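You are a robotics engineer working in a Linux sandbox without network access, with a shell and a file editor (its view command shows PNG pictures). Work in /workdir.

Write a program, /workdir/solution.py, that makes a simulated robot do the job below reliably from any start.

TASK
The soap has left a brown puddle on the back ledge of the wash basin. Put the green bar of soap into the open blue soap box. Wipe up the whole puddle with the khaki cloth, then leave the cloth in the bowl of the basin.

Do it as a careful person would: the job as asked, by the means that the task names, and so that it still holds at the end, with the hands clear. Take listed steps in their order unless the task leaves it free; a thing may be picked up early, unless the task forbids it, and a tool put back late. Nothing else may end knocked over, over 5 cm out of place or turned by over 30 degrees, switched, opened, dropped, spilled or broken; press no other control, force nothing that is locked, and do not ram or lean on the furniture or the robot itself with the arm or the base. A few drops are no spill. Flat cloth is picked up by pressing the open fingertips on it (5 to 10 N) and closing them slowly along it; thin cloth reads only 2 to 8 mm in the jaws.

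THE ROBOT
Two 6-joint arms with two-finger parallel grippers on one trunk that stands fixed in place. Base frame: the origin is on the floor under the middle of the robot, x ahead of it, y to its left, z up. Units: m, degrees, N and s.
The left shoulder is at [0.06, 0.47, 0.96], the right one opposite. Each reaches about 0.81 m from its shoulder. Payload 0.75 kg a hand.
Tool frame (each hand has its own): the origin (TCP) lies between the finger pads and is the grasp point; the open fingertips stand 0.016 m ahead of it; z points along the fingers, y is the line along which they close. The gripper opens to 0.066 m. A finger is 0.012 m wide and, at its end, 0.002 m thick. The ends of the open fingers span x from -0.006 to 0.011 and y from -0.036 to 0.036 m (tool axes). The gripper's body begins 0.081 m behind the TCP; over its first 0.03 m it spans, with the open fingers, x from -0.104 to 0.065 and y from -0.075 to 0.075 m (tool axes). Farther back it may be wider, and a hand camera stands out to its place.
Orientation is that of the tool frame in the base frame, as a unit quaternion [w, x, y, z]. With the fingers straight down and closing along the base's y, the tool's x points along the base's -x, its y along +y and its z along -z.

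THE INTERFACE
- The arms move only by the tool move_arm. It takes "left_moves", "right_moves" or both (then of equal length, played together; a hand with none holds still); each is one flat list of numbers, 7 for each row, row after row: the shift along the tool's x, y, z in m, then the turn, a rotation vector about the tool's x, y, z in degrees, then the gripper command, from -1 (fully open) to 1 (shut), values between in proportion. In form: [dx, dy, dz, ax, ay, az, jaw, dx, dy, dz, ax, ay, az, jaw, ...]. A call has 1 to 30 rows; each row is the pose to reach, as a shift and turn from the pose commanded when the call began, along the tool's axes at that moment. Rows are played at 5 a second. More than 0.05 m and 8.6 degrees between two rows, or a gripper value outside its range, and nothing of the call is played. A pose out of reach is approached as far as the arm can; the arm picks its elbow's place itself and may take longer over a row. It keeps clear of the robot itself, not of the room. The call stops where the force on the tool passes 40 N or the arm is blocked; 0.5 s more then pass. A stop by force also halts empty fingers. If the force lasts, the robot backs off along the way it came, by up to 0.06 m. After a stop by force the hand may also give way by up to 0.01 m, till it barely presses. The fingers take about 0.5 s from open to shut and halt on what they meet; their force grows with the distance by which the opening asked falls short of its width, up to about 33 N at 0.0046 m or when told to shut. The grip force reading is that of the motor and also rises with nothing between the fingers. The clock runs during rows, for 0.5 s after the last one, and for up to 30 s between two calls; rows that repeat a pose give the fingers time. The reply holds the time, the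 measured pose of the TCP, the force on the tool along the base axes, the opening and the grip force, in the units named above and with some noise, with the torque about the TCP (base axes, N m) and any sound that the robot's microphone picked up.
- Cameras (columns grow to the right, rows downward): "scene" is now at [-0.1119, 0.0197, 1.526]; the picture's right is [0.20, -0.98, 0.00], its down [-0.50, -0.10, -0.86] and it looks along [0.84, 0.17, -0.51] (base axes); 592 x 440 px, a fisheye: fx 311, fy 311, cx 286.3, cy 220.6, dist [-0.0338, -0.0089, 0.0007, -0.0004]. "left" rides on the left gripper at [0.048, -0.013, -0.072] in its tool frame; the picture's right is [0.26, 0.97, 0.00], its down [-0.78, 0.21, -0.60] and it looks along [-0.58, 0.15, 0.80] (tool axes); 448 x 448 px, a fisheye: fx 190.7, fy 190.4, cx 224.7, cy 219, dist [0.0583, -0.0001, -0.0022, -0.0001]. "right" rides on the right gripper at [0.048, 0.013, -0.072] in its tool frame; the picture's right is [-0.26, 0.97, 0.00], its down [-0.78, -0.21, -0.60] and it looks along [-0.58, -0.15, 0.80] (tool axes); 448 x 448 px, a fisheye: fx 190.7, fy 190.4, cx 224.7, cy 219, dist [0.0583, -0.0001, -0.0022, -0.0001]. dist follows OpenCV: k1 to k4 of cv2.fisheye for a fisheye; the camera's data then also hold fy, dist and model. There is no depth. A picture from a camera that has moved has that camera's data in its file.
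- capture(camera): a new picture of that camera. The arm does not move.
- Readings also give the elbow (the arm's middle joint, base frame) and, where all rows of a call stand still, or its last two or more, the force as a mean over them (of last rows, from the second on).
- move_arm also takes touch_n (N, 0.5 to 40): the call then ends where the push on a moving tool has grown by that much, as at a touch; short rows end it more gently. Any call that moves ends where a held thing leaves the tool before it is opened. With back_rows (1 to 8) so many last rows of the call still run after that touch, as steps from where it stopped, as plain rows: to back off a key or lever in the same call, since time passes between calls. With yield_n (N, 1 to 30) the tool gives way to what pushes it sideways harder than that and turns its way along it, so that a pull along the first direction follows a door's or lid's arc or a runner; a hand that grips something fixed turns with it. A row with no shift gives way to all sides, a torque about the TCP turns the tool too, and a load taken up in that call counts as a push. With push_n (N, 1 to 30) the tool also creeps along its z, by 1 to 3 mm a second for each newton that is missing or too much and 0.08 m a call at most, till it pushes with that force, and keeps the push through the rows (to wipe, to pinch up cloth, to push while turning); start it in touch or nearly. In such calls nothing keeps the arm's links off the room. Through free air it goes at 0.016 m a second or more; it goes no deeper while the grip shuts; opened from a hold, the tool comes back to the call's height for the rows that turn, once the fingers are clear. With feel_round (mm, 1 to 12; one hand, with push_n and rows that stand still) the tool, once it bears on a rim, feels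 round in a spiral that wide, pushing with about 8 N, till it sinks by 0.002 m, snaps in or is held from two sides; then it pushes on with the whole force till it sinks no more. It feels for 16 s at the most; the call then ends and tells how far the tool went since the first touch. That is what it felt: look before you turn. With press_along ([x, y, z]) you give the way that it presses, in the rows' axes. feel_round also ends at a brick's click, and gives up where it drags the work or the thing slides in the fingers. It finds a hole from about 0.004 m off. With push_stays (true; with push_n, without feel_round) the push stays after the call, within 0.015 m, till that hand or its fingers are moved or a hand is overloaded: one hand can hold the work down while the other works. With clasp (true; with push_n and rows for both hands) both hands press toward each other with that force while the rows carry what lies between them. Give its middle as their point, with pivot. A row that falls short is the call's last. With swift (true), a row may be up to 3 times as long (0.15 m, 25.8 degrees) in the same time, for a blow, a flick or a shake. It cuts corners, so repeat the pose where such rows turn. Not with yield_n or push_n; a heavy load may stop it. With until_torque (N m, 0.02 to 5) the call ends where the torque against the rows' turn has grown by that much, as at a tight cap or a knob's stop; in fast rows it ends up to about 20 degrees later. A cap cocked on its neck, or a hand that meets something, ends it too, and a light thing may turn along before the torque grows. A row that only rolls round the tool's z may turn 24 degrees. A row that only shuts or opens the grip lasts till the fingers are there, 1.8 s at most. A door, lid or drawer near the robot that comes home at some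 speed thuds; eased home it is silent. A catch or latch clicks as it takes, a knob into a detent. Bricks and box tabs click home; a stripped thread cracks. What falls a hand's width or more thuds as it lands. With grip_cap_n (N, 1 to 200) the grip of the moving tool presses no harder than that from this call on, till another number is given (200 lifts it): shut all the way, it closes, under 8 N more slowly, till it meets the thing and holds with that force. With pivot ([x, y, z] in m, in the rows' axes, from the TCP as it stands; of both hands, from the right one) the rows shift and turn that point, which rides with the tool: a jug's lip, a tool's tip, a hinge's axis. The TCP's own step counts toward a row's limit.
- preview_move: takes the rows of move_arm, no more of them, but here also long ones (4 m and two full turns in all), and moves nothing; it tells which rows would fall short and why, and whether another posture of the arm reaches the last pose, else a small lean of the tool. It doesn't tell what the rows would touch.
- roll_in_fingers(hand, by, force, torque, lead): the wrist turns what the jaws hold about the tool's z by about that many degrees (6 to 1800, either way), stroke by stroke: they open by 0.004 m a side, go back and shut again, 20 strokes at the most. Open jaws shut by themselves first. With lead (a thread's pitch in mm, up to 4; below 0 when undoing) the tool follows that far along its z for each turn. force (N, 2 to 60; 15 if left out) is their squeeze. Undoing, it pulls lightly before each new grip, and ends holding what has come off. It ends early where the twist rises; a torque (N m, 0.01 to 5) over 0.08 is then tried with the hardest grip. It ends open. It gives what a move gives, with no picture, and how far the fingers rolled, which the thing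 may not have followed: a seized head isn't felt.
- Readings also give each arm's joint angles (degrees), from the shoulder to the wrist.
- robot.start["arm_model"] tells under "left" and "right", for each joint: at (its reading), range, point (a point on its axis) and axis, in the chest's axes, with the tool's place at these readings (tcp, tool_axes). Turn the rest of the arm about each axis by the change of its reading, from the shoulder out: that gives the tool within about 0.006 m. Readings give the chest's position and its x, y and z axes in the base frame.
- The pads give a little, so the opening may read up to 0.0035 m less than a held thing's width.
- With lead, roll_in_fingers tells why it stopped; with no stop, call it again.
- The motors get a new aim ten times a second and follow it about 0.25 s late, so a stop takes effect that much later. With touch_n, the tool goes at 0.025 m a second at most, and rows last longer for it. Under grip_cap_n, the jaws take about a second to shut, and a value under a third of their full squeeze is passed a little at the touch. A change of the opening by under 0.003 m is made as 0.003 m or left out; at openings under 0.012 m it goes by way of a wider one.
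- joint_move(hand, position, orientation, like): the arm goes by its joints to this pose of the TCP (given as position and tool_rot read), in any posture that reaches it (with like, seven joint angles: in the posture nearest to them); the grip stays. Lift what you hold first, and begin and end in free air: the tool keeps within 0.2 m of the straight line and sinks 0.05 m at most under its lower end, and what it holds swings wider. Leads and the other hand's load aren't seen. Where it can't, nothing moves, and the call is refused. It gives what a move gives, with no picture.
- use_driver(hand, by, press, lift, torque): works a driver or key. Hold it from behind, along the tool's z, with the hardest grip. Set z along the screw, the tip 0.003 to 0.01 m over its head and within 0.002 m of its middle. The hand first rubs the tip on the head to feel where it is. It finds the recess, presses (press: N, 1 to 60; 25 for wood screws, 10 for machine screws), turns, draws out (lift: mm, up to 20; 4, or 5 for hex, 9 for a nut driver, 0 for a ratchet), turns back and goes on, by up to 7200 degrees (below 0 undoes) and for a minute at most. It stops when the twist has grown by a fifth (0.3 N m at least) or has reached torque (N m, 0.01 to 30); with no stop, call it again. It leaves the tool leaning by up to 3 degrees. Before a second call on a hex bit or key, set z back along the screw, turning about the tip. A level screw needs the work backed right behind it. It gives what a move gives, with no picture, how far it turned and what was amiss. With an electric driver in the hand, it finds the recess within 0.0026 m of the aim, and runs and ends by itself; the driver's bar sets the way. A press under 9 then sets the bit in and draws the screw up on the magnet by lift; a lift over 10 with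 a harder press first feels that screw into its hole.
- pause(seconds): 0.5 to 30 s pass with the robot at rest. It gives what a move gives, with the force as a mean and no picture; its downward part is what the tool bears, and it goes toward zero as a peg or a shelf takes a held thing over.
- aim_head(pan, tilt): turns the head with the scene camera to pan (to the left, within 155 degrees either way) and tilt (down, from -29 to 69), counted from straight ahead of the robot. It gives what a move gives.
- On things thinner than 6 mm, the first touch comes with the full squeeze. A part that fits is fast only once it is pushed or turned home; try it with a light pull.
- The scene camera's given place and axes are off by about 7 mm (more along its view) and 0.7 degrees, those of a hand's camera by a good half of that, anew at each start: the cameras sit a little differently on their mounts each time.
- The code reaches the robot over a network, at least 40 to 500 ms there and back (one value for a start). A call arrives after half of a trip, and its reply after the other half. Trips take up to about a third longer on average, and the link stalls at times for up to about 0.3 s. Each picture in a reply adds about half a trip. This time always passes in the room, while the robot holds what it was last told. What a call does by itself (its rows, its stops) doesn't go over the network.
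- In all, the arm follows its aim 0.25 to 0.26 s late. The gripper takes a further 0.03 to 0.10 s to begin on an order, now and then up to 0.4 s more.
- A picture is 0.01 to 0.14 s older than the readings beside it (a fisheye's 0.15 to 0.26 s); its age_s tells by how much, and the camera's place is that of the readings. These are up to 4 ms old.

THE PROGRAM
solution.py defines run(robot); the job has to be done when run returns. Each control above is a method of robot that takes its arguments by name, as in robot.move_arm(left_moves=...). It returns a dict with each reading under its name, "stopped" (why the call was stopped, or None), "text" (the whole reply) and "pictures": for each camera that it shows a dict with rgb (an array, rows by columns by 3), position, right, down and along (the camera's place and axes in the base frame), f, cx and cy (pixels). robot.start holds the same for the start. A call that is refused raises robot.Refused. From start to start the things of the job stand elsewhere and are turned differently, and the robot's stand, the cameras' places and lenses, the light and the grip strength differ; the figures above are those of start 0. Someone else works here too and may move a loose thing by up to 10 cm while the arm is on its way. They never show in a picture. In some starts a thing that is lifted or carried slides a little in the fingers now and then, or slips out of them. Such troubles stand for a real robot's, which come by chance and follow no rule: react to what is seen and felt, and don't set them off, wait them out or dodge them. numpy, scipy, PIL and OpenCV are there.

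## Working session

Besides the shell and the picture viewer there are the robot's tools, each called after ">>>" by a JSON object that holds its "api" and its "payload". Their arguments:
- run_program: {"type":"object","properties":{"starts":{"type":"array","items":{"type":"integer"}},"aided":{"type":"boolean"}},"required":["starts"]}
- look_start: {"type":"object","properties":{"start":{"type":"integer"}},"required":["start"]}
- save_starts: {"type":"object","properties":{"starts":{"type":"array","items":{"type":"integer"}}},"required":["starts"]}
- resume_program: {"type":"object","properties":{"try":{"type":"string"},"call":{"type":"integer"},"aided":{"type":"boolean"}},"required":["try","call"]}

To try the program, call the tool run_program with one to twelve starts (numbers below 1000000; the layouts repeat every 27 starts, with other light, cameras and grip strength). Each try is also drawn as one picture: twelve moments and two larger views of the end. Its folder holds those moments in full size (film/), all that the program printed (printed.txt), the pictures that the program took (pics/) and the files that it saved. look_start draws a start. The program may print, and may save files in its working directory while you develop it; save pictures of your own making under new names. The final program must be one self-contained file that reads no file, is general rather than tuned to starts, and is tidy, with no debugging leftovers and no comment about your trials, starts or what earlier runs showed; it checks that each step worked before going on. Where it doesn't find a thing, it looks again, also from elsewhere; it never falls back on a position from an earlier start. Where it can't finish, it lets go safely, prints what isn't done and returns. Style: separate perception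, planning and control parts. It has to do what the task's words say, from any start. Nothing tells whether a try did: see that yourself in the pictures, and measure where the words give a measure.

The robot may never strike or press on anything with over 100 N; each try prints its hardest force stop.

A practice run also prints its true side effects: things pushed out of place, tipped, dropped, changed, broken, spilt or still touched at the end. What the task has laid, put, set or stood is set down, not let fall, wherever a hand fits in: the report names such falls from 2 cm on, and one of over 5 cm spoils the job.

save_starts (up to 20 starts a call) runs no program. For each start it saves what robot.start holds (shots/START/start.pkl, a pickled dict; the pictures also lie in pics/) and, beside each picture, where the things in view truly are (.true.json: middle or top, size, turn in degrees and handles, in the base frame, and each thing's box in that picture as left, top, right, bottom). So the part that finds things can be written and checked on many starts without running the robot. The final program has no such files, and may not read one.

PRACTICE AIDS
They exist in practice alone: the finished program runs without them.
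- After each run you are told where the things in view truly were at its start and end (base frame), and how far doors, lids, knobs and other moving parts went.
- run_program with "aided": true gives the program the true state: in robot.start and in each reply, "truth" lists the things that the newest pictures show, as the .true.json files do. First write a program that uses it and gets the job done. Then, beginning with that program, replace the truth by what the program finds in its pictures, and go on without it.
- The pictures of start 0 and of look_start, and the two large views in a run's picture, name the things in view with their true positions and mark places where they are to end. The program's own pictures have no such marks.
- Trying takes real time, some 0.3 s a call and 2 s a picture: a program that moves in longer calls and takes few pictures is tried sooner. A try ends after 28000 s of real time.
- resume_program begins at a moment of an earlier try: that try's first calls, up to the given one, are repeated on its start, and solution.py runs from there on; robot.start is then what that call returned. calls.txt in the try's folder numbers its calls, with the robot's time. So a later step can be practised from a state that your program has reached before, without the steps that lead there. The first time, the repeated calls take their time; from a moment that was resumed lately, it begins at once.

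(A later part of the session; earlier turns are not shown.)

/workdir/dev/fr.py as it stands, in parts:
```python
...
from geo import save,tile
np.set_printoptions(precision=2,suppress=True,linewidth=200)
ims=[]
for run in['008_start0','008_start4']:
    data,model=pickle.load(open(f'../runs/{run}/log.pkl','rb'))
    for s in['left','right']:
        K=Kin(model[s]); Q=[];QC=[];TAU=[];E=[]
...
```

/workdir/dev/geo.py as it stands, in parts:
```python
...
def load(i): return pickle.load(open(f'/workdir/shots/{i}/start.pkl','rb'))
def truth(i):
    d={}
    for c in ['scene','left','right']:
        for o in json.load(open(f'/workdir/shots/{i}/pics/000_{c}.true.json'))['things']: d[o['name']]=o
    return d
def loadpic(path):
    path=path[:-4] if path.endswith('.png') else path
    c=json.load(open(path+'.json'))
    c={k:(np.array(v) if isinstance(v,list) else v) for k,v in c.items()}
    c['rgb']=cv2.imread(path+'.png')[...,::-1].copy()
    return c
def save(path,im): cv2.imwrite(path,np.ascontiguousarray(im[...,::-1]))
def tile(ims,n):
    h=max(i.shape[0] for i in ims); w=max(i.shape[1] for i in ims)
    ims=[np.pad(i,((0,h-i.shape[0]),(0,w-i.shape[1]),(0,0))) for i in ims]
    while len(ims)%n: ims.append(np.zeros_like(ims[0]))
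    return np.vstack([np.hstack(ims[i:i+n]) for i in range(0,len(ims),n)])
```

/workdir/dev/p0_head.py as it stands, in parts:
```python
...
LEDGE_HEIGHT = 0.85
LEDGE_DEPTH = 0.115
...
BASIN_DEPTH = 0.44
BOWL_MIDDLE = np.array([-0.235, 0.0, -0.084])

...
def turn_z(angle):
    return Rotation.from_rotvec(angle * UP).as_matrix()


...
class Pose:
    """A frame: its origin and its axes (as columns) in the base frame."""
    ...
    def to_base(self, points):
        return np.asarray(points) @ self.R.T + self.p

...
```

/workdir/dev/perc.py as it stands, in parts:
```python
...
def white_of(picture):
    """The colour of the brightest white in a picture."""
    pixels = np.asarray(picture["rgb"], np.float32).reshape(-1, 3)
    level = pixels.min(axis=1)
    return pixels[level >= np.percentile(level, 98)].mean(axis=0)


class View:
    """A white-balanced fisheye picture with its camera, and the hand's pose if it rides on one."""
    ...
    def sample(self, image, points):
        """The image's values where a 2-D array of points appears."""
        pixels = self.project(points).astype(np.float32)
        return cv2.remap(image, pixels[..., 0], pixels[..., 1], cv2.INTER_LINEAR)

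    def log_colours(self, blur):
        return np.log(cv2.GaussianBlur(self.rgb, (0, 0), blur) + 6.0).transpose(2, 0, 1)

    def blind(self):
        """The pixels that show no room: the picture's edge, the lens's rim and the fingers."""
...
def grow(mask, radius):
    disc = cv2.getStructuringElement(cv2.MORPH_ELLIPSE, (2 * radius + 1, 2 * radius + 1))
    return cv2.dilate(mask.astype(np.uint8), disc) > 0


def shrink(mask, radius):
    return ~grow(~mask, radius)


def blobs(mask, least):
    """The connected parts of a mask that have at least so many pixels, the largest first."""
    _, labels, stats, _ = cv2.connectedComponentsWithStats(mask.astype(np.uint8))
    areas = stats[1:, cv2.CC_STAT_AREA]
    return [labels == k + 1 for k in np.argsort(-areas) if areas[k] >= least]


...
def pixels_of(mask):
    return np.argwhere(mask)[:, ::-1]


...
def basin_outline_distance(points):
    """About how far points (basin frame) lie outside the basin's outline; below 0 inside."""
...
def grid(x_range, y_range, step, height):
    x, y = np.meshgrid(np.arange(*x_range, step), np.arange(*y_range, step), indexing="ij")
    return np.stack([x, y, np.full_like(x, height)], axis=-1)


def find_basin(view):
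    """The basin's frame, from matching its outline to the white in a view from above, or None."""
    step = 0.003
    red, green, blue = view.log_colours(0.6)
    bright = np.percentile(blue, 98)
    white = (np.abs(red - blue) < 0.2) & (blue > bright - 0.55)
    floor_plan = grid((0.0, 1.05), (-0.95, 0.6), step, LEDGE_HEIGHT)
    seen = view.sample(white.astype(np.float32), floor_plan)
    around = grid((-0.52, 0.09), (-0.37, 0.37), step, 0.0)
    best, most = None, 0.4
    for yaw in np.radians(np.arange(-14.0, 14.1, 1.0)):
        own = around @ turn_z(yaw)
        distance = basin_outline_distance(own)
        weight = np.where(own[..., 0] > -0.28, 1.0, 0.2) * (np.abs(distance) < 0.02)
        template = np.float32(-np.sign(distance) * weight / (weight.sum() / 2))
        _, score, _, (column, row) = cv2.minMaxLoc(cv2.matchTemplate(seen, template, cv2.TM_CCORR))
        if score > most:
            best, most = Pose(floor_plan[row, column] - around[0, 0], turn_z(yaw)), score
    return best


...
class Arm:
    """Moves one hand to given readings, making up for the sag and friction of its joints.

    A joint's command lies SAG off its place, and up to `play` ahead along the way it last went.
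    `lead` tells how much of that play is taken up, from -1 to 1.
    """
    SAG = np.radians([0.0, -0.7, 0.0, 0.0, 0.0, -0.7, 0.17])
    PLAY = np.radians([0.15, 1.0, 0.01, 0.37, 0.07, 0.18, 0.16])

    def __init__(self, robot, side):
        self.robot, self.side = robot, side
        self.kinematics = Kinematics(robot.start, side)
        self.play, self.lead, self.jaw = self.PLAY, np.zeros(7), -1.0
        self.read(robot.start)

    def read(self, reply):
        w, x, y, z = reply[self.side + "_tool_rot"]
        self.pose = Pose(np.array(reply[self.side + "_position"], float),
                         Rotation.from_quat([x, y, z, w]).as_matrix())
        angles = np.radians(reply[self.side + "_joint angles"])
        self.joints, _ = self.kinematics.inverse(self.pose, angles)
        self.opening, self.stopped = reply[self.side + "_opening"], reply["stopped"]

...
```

View /workdir/dev/a.png

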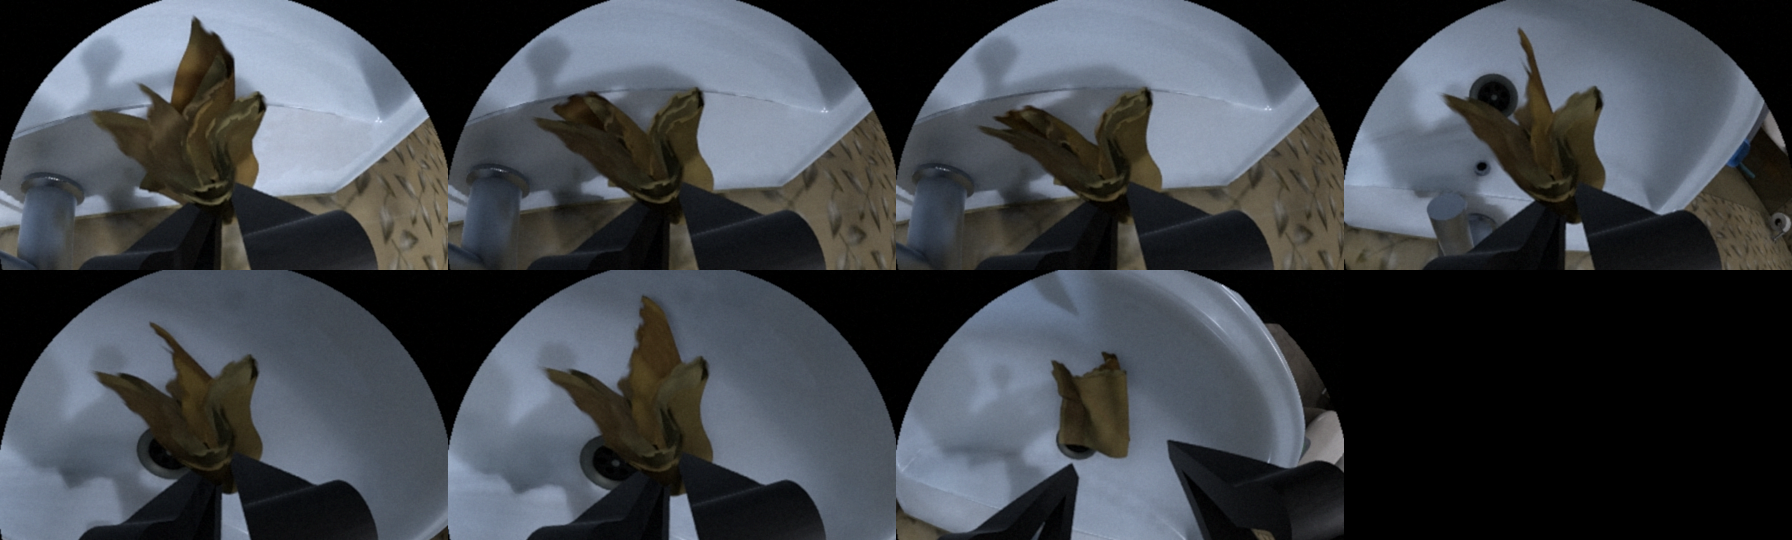

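```bash
cd /workdir/dev; python - <<'E'
s=open('p1_perc.py').read()
a=s.index('def find_basin')
s=s[:a]+'''def basin_surface(points):
    """About how high the basin's top is over points (basin frame): 0 but in the bowl."""
    x, y = points[..., 0] + 0.225, points[..., 1]
    reach = (np.abs(x) / np.where(x > 0, 0.225 - LEDGE_DEPTH, 0.19)) ** 3 + (np.abs(y) / 0.25) ** 3
    return -BOWL_DEPTH * np.maximum(1 - reach, 0.0)


def find_basin(view):
    """The basin's frame, from matching its outline to the white in a view from above, or None."""
    step = 0.003
    red, green, blue = view.log_colours(0.6)
    white = (np.abs(red - blue) < 0.2) & (blue > np.percentile(blue, 98) - 0.55)
    floor_plan = grid((0.0, 1.05), (-0.95, 0.6), step, LEDGE_HEIGHT)
    seen = view.sample(white.astype(np.float32), floor_plan)
    around = grid((-0.52, 0.09), (-0.37, 0.37), step, 0.0)
    best, most = None, 0.4
    for yaw in np.radians(np.arange(-14.0, 14.1, 1.0)):
        own = around @ turn_z(yaw)
        distance = basin_outline_distance(own - [WALL_BEAD, 0.0, 0.0])
        weight = np.where(own[..., 0] > -0.28, 1.0, 0.2) * (np.abs(distance) < 0.02)
        template = np.float32(-np.sign(distance) * weight / (weight.sum() / 2))
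        _, score, _, (column, row) = cv2.minMaxLoc(cv2.matchTemplate(seen, template, cv2.TM_CCORR))
        if score > most:
            best, most = Pose(floor_plan[row, column] - around[0, 0], turn_z(yaw)), score
    return best


class BasinMap:
    """What one view shows on the basin's top, on a grid: white, cloth and brown."""
    STEP = 0.002

    def __init__(self, view, basin):
        own = grid((-0.47, 0.05), (-0.33, 0.33), self.STEP, 0.0)
        own[..., 2] = basin_surface(own)
        self.points = basin.to_base(own)
        self.seen = view.sample(np.float32(~view.blind()), self.points) > 0.9
        red, green, blue = (view.sample(colour, self.points) for colour in view.log_colours(0.7))
        inside = self.seen & (basin_outline_distance(own) < -0.02)
        bright = inside & (blue >= np.percentile(blue[inside], 75)) if inside.any() else ~inside
        red, green, blue = (colour - np.median(colour[bright]) for colour in (red, green, blue))
        self.tint, self.light = red - blue, red
        self.white = self.seen & (np.abs(self.tint) < 0.16) & (blue > -0.75)
        top = np.zeros(self.seen.shape, np.uint8)
        for_hull = blobs(grow(shrink(self.white, 2), 2), 250)
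        if for_hull:
            cv2.fillConvexPoly(top, cv2.convexHull(pixels_of(np.any(for_hull, axis=0)).astype(np.int32)), 1)
        self.top = self.seen & (top > 0)
        self.khaki = self.top & (green - blue > 0.16) & (red < -0.45)

    def cloth(self):
        """The cloth's cells, or None."""
        solid = shrink(grow(self.khaki, 2), 2)
        patches = blobs(grow(shrink(solid, 5), 5), 350)
        return patches[0] if patches else None

    def brown(self, least_tint):
        """The cells of the largest brown patch that has white all round, or None."""
        cloth = self.cloth()
        free = shrink(self.top, 2) & (True if cloth is None else ~grow(cloth, 3))
        stained = free & (self.tint > least_tint) & (self.light > -0.55)
        for patch in blobs(grow(shrink(stained, 2), 2), 40):
            around = grow(patch, 6) & ~grow(patch, 3) & self.seen
            if around.any() and self.white[around].mean() > 0.55:
                return patch
        return None
'''
open('p1_perc.py','w').write(s)
s=open('p0_head.py').read()
s=s.replace('''BOWL_MIDDLE =''','''WALL_BEAD = 0.012
BOWL_DEPTH = 0.09
BOWL_MIDDLE =''')
open('p0_head.py','w').write(s)
s=open('p3_arm.py').read()
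s=s.replace('[0.15, 1.0, 0.01, 0.37, 0.07, 0.18, 0.16]','[0.15, 1.0, 0.01, 0.3, 0.07, 0.18, 0.15]')
open('p3_arm.py','w').write(s)
E
cat > mk.sh <<'E'
cd /workdir/dev; cat p0_head.py p1_perc.py p2_plan.py p3_arm.py p4_soap.py p5_cloth.py > perc.py; python -c "import perc" && cat perc.py dbg.py > ../solution.py
E
touch p5_cloth.py; cat p0_head.py p1_perc.py p2_plan.py p3_arm.py p4_soap.py > perc.py
cat > t4.py <<'E'
import geo,glob,pickle,time
from perc import *
np.set_printoptions(precision=0,suppress=True,linewidth=200)
def toolpose(s,side):
    w,x,y,z=s[side+'_tool_rot']; return Pose(np.array(s[side+'_position']),Rotation.from_quat([x,y,z,w]).as_matrix())
def draw(v,M,least=0.25):
    im=np.clip((np.stack([v.sample(v.rgb[...,k].copy(),M.points) for k in range(3)],-1)/255).clip(0)**0.6*255,0,255).astype(np.uint8)
    c,b=M.cloth(),M.brown(least)
    for m,col in((M.top,(0,0,255)),(c,(0,255,0)),(b,(255,0,0))):
        if m is not None: im[m&~shrink(m,1)]=col
    return im[::-1,::-1],c,b
if __name__=='__main__':
  ims=[]
  for i in range(27):
    s=geo.load(i); T=geo.truth(i); O=np.array(T['wash basin']['top'])*[1,1,0]+[0.235,0,0.85]
    pic=s['pictures']['scene']; v=View(pic,white_of(pic)); B=find_basin(v); out='%2d'%i
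    if B is None: print(i,'no basin'); continue
    out+=' B %s'%((B.p-O)[:2]*1000)
    for cam in('scene','right'):
        pic=s['pictures'][cam]; v=View(pic,white_of(pic),tool=toolpose(s,'right') if cam=='right' else None)
        M=BasinMap(v,B); im,c,b=draw(v,M)
        for m in(c,b): out+=' | %-22s'%('none' if m is None else '%s %3.0f'%((M.points[m].mean(0)-O)[:2]*1000,m.sum()*0.04))
        if i<15: ims.append(im[:200])
    print(out)
  geo.save('a.png',geo.tile(ims,6))
E
python t4.py
```

```text
 0 B [11. 16.] | [-53. 104.]  97        | [-68. 218.]  29        | [-56.  69.]  60        | [-87. 190.]  13       
 1 B [7. 4.] | [-53.  95.] 129        | [-72. 208.]  29        | [-69.  95.]  95        | none                  
 2 B [11. 10.] | [-54.  98.] 103        | [-68. 213.]  32        | [-64.  69.]  49        | none                  
 3 B [23.  7.] | [-39. 122.]  80        | [-58. 213.]  34        | [-63. 107.]  92        | [-87. 217.]  30       
 4 B [-19.  22.] | none                   | [-97. 221.]  27        | [-83.  80.]  50        | [-89. 216.]  27       
 5 B [-17.  -2.] | [-78.  88.] 107        | [-92. 197.]  28        | [-43.  57.]  63        | [-52. 170.]   4       
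 6 B [23. 16.] | [-51. 136.]  45        | [-56. 222.]  27        | [-65.  55.]  40        | [-82. 196.]  28       
 7 B [-7.  4.] | [-67.  68.]  54        | [-86. 204.]  32        | [-78.  79.]  47        | none                  
 8 B [ 2. -2.] | [-59.  64.]  55        | [-75. 203.]  31        | [-53.  90.]  50        | none                  
 9 B [-4. -2.] | [-65.  87.]  80        | [-82. 200.]  30        | [-75.  96.]  48        | [-93. 230.]  28       
10 B [-4.  4.] | [-68. 100.] 108        | [-85. 212.]  31        | [-66.  71.]  57        | none                  
11 B [-10.  16.] | [-77.  99.]  89        | [-86. 217.]  33        | [-70.  59.]  63        | none                  
12 B [-31.  16.] | [-102.   98.]  76      | [-111.  216.]  24      | [-81.  66.]  50        | [-84. 176.]   2       
13 B [20. -6.] | [-44.  86.] 113        | [-61. 200.]  29        | [-50.  31.]  55        | [-74. 173.]  27       
14 B [29. -2.] | [-35.  88.] 112        | [-53. 206.]  30        | [-68.  95.]  37        | none                  
15 B [22.  7.] | [-45.  98.] 106        | [-62. 211.]  35        | [-62.  72.]  42        | [-93. 212.]  30       
16 B [1. 7.] | [-67.  93.]  96        | [-76. 209.]  35        | [-89.  74.]  40        | none                  
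17 B [-10.  22.] | [-79. 127.]  73        | [-90. 218.]  29        | [-44. 108.] 120        | [-56. 230.]  37       
18 B [ 2. 25.] | [-59.  85.]  56        | [-78. 224.]  35        | [-53.  97.] 103        | [-70. 215.]  31       
19 no basin
20 B [ 7. 10.] | [-59.  95.] 111        | [-73. 216.]  33        | [-70. 100.]  97        | none                  
21 B [-7. -2.] | [-68.  65.]  57        | [-84. 202.]  34        | [-74.  82.]  53        | none                  
22 B [ 2. 13.] | [-61.  93.]  97        | [-76. 218.]  27        | [-63.  90.]  58        | none                  
23 B [ 2. -8.] | [-71.  89.]  42        | [-72. 195.]  34        | [-41. 115.] 103        | [-64. 241.]  34       
24 B [19.  4.] | [-41. 100.] 129        | [-64. 213.]  32        | [-67.  81.]  48        | none                  
25 B [26.  4.] | [-42.  86.]  93        | [-57. 206.]  33        | [-35.  78.]  62        | none                  
26 B [-26.   4.] | [-84.  97.] 116        | [-101.  205.]  27      | [-73.  78.]  57        | none                  
```

View /workdir/dev/a.png

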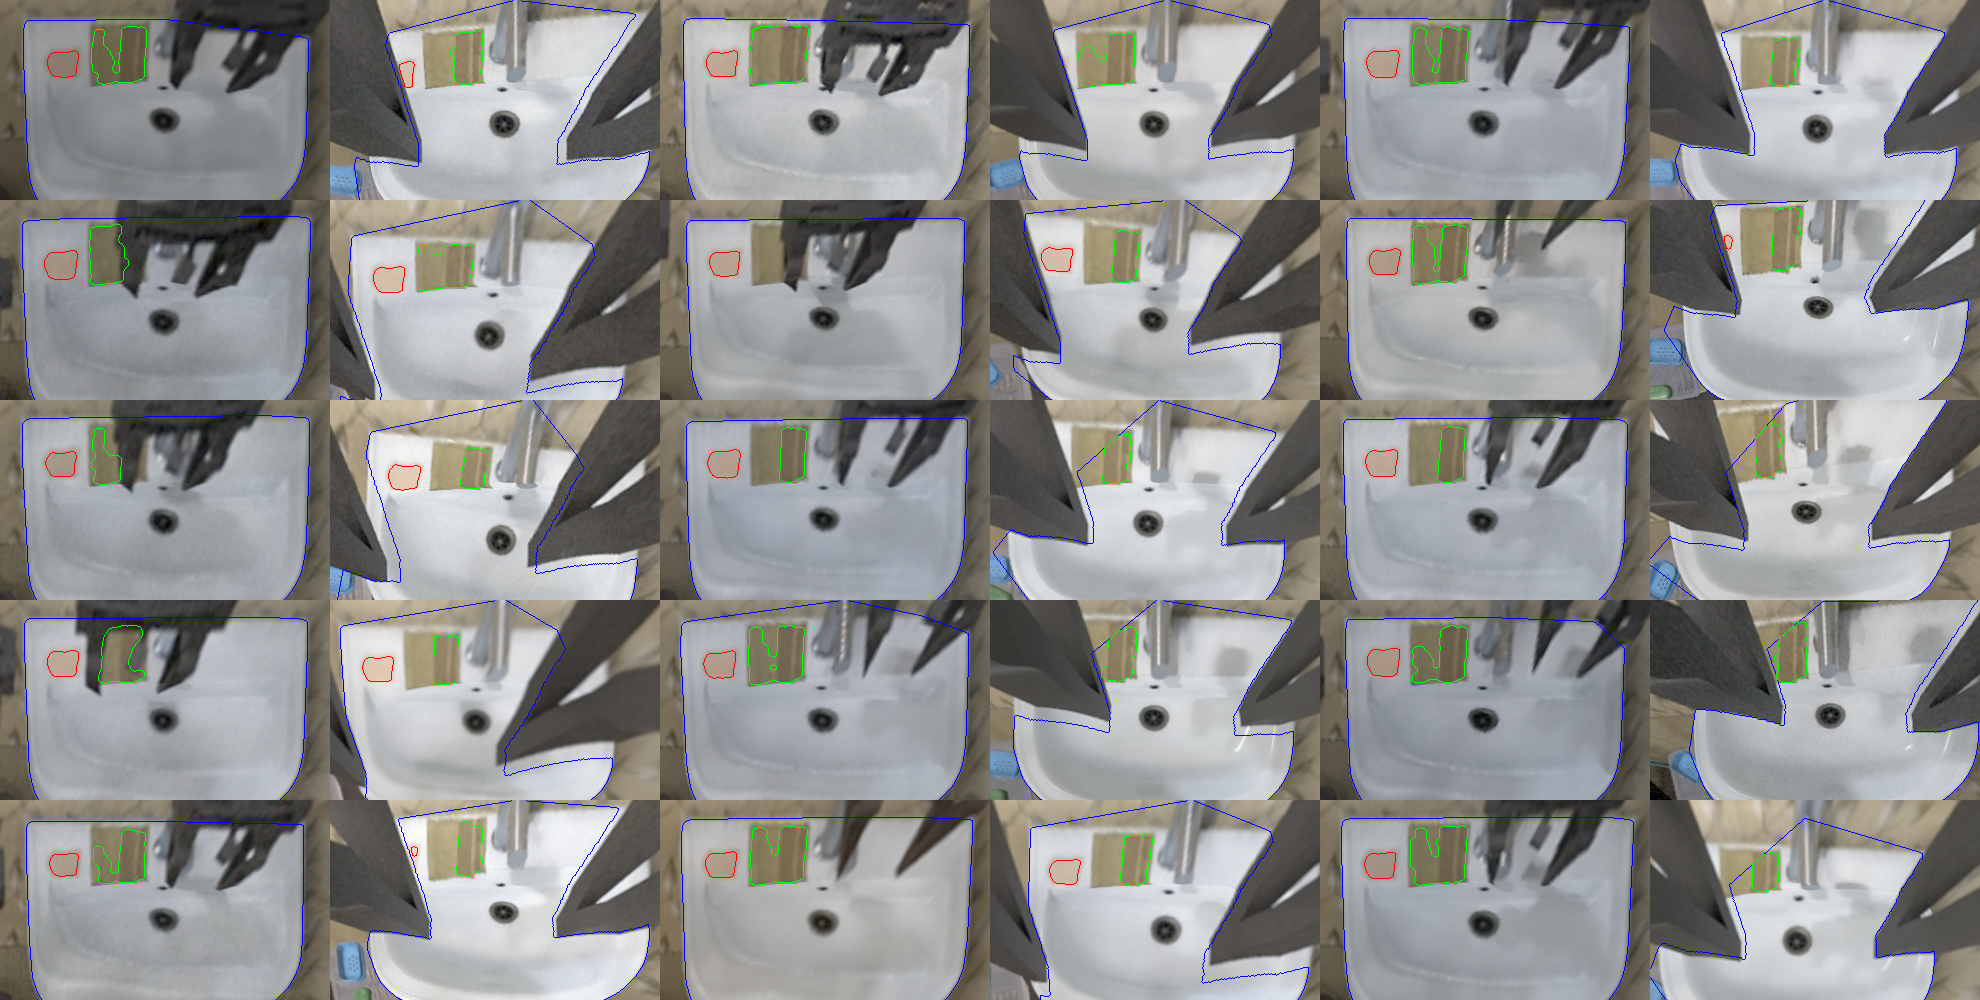

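```bash
cd /workdir/dev; cat > t5.py <<'E'
import geo,glob
from perc import *
import matplotlib; matplotlib.use('Agg'); import matplotlib.pyplot as plt
from t4 import toolpose
fig,ax=plt.subplots(2,3,figsize=(16,9))
def add(v,B,row):
    own=grid((-0.47,0.05),(-0.33,0.33),0.002,0.); own[...,2]=basin_surface(own); P=B.to_base(own)
    seen=v.sample(np.float32(~v.blind()),P)>0.9
    r,g,b=(v.sample(c,P) for c in v.log_colours(0.7))
    ins=seen&(basin_outline_distance(own)<-0.02); br=ins&(b>=np.percentile(b[ins],75))
    r,g,b=(c-np.median(c[br]) for c in(r,g,b))
    x,y=own[...,0],own[...,1]
    for m,c in(((abs(x+0.07)<0.035)&(abs(y-0.105)<0.035),'g'),((abs(x+0.084)<0.008)&(abs(y-0.207)<0.012),'r'),((x<-0.16)&(x>-0.3)&(abs(y-0.12)<0.06),'b')):
        m=m&seen; k=np.random.permutation(m.sum())[:60]
        ax[row,0].plot((r-g)[m][k],(g-b)[m][k],c+'.',ms=2); ax[row,1].plot((r-g)[m][k],r[m][k],c+'.',ms=2); ax[row,2].plot((r-b)[m][k],b[m][k],c+'.',ms=2)
for i in range(27):
    s=geo.load(i); pic=s['pictures']['scene']; v=View(pic,white_of(pic)); B=find_basin(v)
    if B is None: continue
    add(v,B,0)
    pic=s['pictures']['right']; T=geo.truth(i); O=np.array(T['wash basin']['top'])*[1,1,0]+[0.235,0,0.85]
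    add(View(pic,white_of(pic),tool=toolpose(s,'right')),Pose(O,np.eye(3)),1)
w=white_of(geo.load(2)['pictures']['right'])
for f in('007','011'):
    pic=geo.loadpic('../runs/005_start2/pics/%s_right.png'%f); add(View(pic,w),Pose(np.array([0.74,-0.347,0.85]),np.eye(3)),1)
for a in ax: 
    for b,t in zip(a,('r-g vs g-b','r-g vs r','r-b vs b')): b.set_title(t); b.grid()
plt.tight_layout(); plt.savefig('a.png',dpi=80)
E
python t5.py
```

```text
Traceback (most recent call last):
  File "/workdir/dev/t5.py", line 3, in <module>
    import matplotlib; matplotlib.use('Agg'); import matplotlib.pyplot as plt
    ^^^^^^^^^^^^^^^^^
ModuleNotFoundError: No module named 'matplotlib'
```

View /workdir/dev/a.png

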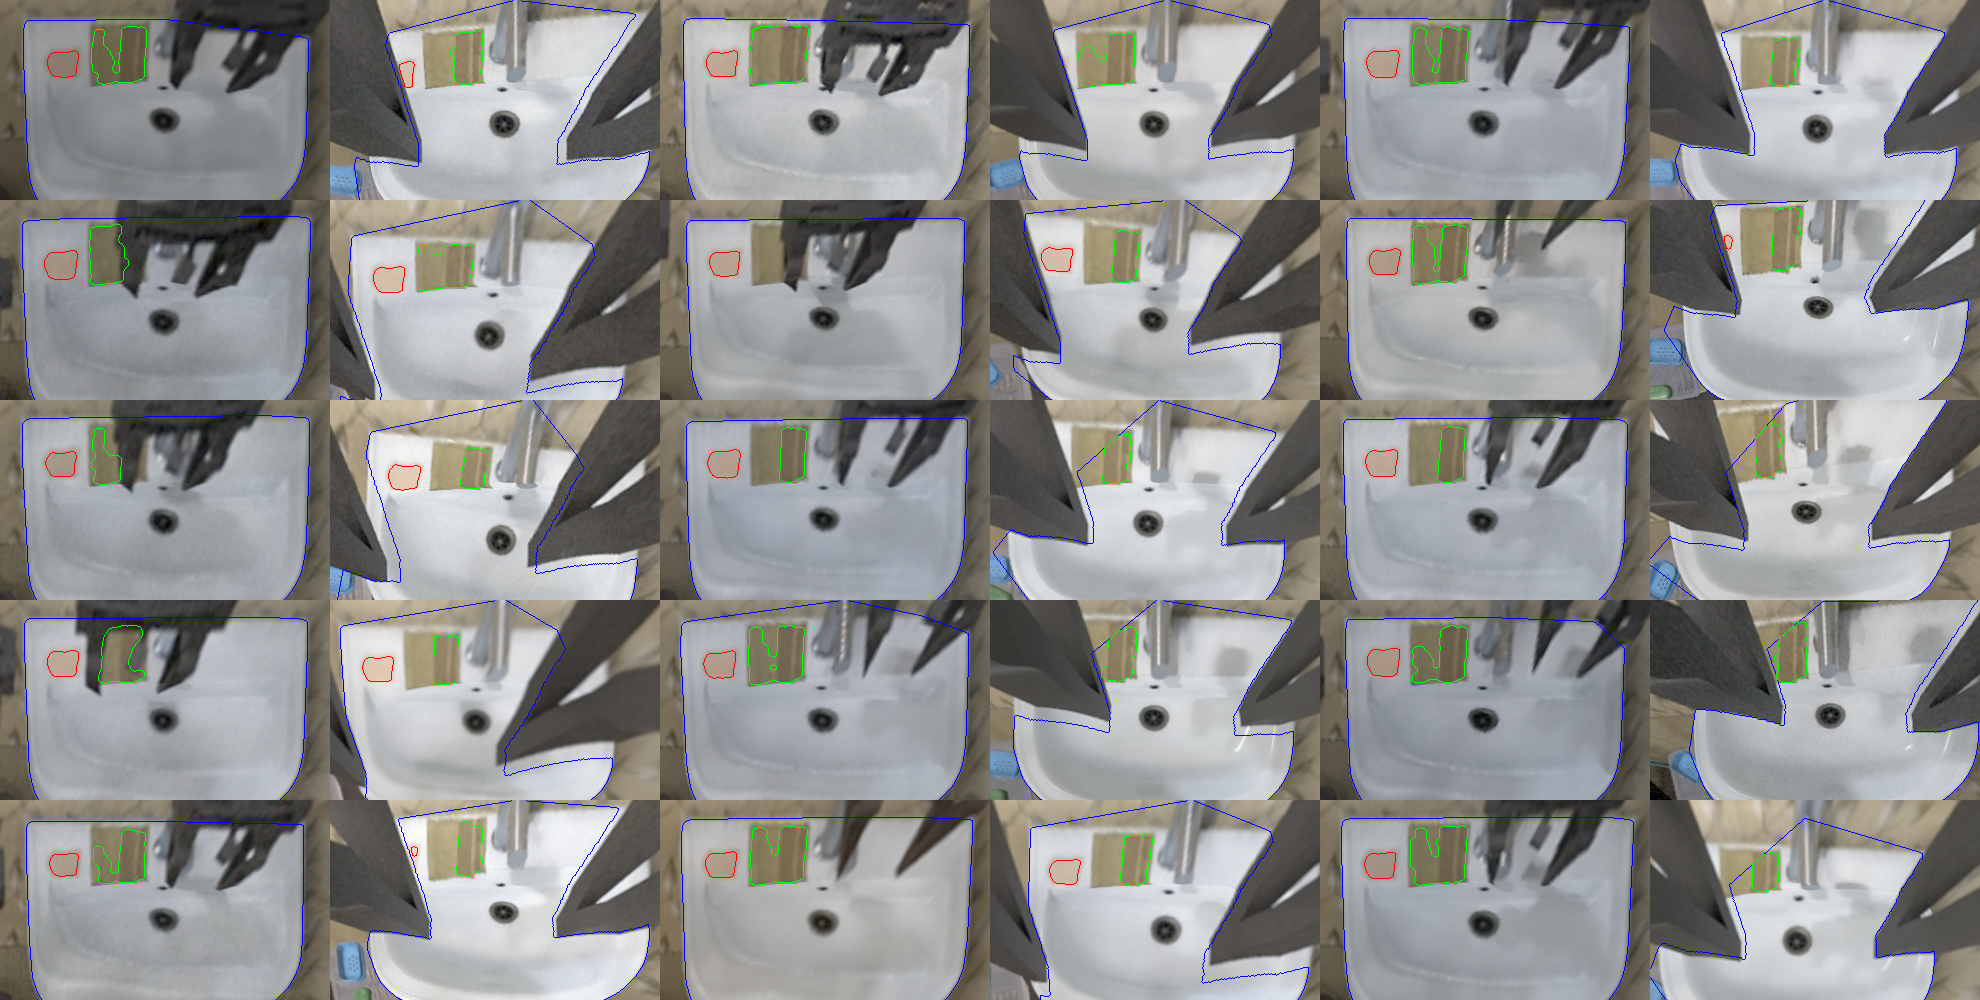

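```bash
cd /workdir/dev; python - <<'E'
s=open('t5.py').read()
s=s.replace("import matplotlib; matplotlib.use('Agg'); import matplotlib.pyplot as plt\n","").replace("fig,ax=plt.subplots(2,3,figsize=(16,9))","D={}")
a=s.index("        ax[row,0]"); b=s.index("for i in range(27)")
s=s[:a]+"        D.setdefault((row,c),[]).append(np.stack([r-g,g-b,r,b,r-2*g+b],-1)[m][k])\n"+s[b:]
s=s.replace("np.eye(3)),1)\nfor a in ax","np.eye(3)),2)\nfor a in ax")
s=s[:s.index("for a in ax")]+'''
np.set_printoptions(precision=2,suppress=True,linewidth=200)
for k in sorted(D):
    print(k,*[n+str(p) for n,p in zip(('r-g','g-b','r','b','hue'),np.percentile(np.vstack(D[k]),[3,50,97],axis=0).T)])
'''
open('t5.py','w').write(s)
E
python t5.py
```

```text
(0, 'b') r-g[-0.03 -0.01  0.01] g-b[-0.02 -0.    0.03] r[-0.28 -0.14 -0.01] b[-0.27 -0.14 -0.  ] hue[-0.03 -0.    0.02]
(0, 'g') r-g[0.09 0.15 0.23] g-b[0.13 0.43 0.47] r[-1.45 -0.51 -0.39] b[-1.69 -1.09 -0.96] hue[-0.32 -0.28 -0.07]
(0, 'r') r-g[0.19 0.24 0.29] g-b[0.2  0.25 0.28] r[-0.08  0.05  0.13] b[-0.52 -0.45 -0.38] hue[-0.03 -0.    0.03]
(1, 'b') r-g[-0.03 -0.01  0.01] g-b[-0.03 -0.    0.02] r[-0.45 -0.14 -0.  ] b[-0.44 -0.13  0.  ] hue[-0.03 -0.    0.02]
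(1, 'g') r-g[0.08 0.15 0.22] g-b[0.18 0.42 0.45] r[-0.68 -0.5  -0.34] b[-1.31 -1.06 -0.84] hue[-0.31 -0.25 -0.1 ]
(1, 'r') r-g[0.01 0.19 0.23] g-b[0.02 0.19 0.23] r[-1.43  0.01  0.08] b[-1.51 -0.37  0.01] hue[-0.03 -0.    0.02]
(2, 'b') r-g[-0.09  0.02  0.1 ] g-b[-0.05  0.03  0.13] r[-3.38 -3.22 -3.14] b[-3.43 -3.27 -3.19] hue[-0.22 -0.01  0.12]
(2, 'g') r-g[0.11 0.15 0.22] g-b[0.39 0.45 0.51] r[-1.54 -1.12 -0.5 ] b[-2.22 -1.72 -1.04] hue[-0.39 -0.29 -0.19]
(2, 'r') r-g[0.2  0.21 0.23] g-b[0.21 0.22 0.23] r[-0.03 -0.01 -0.  ] b[-0.46 -0.45 -0.43] hue[-0.03 -0.01  0.01]
```

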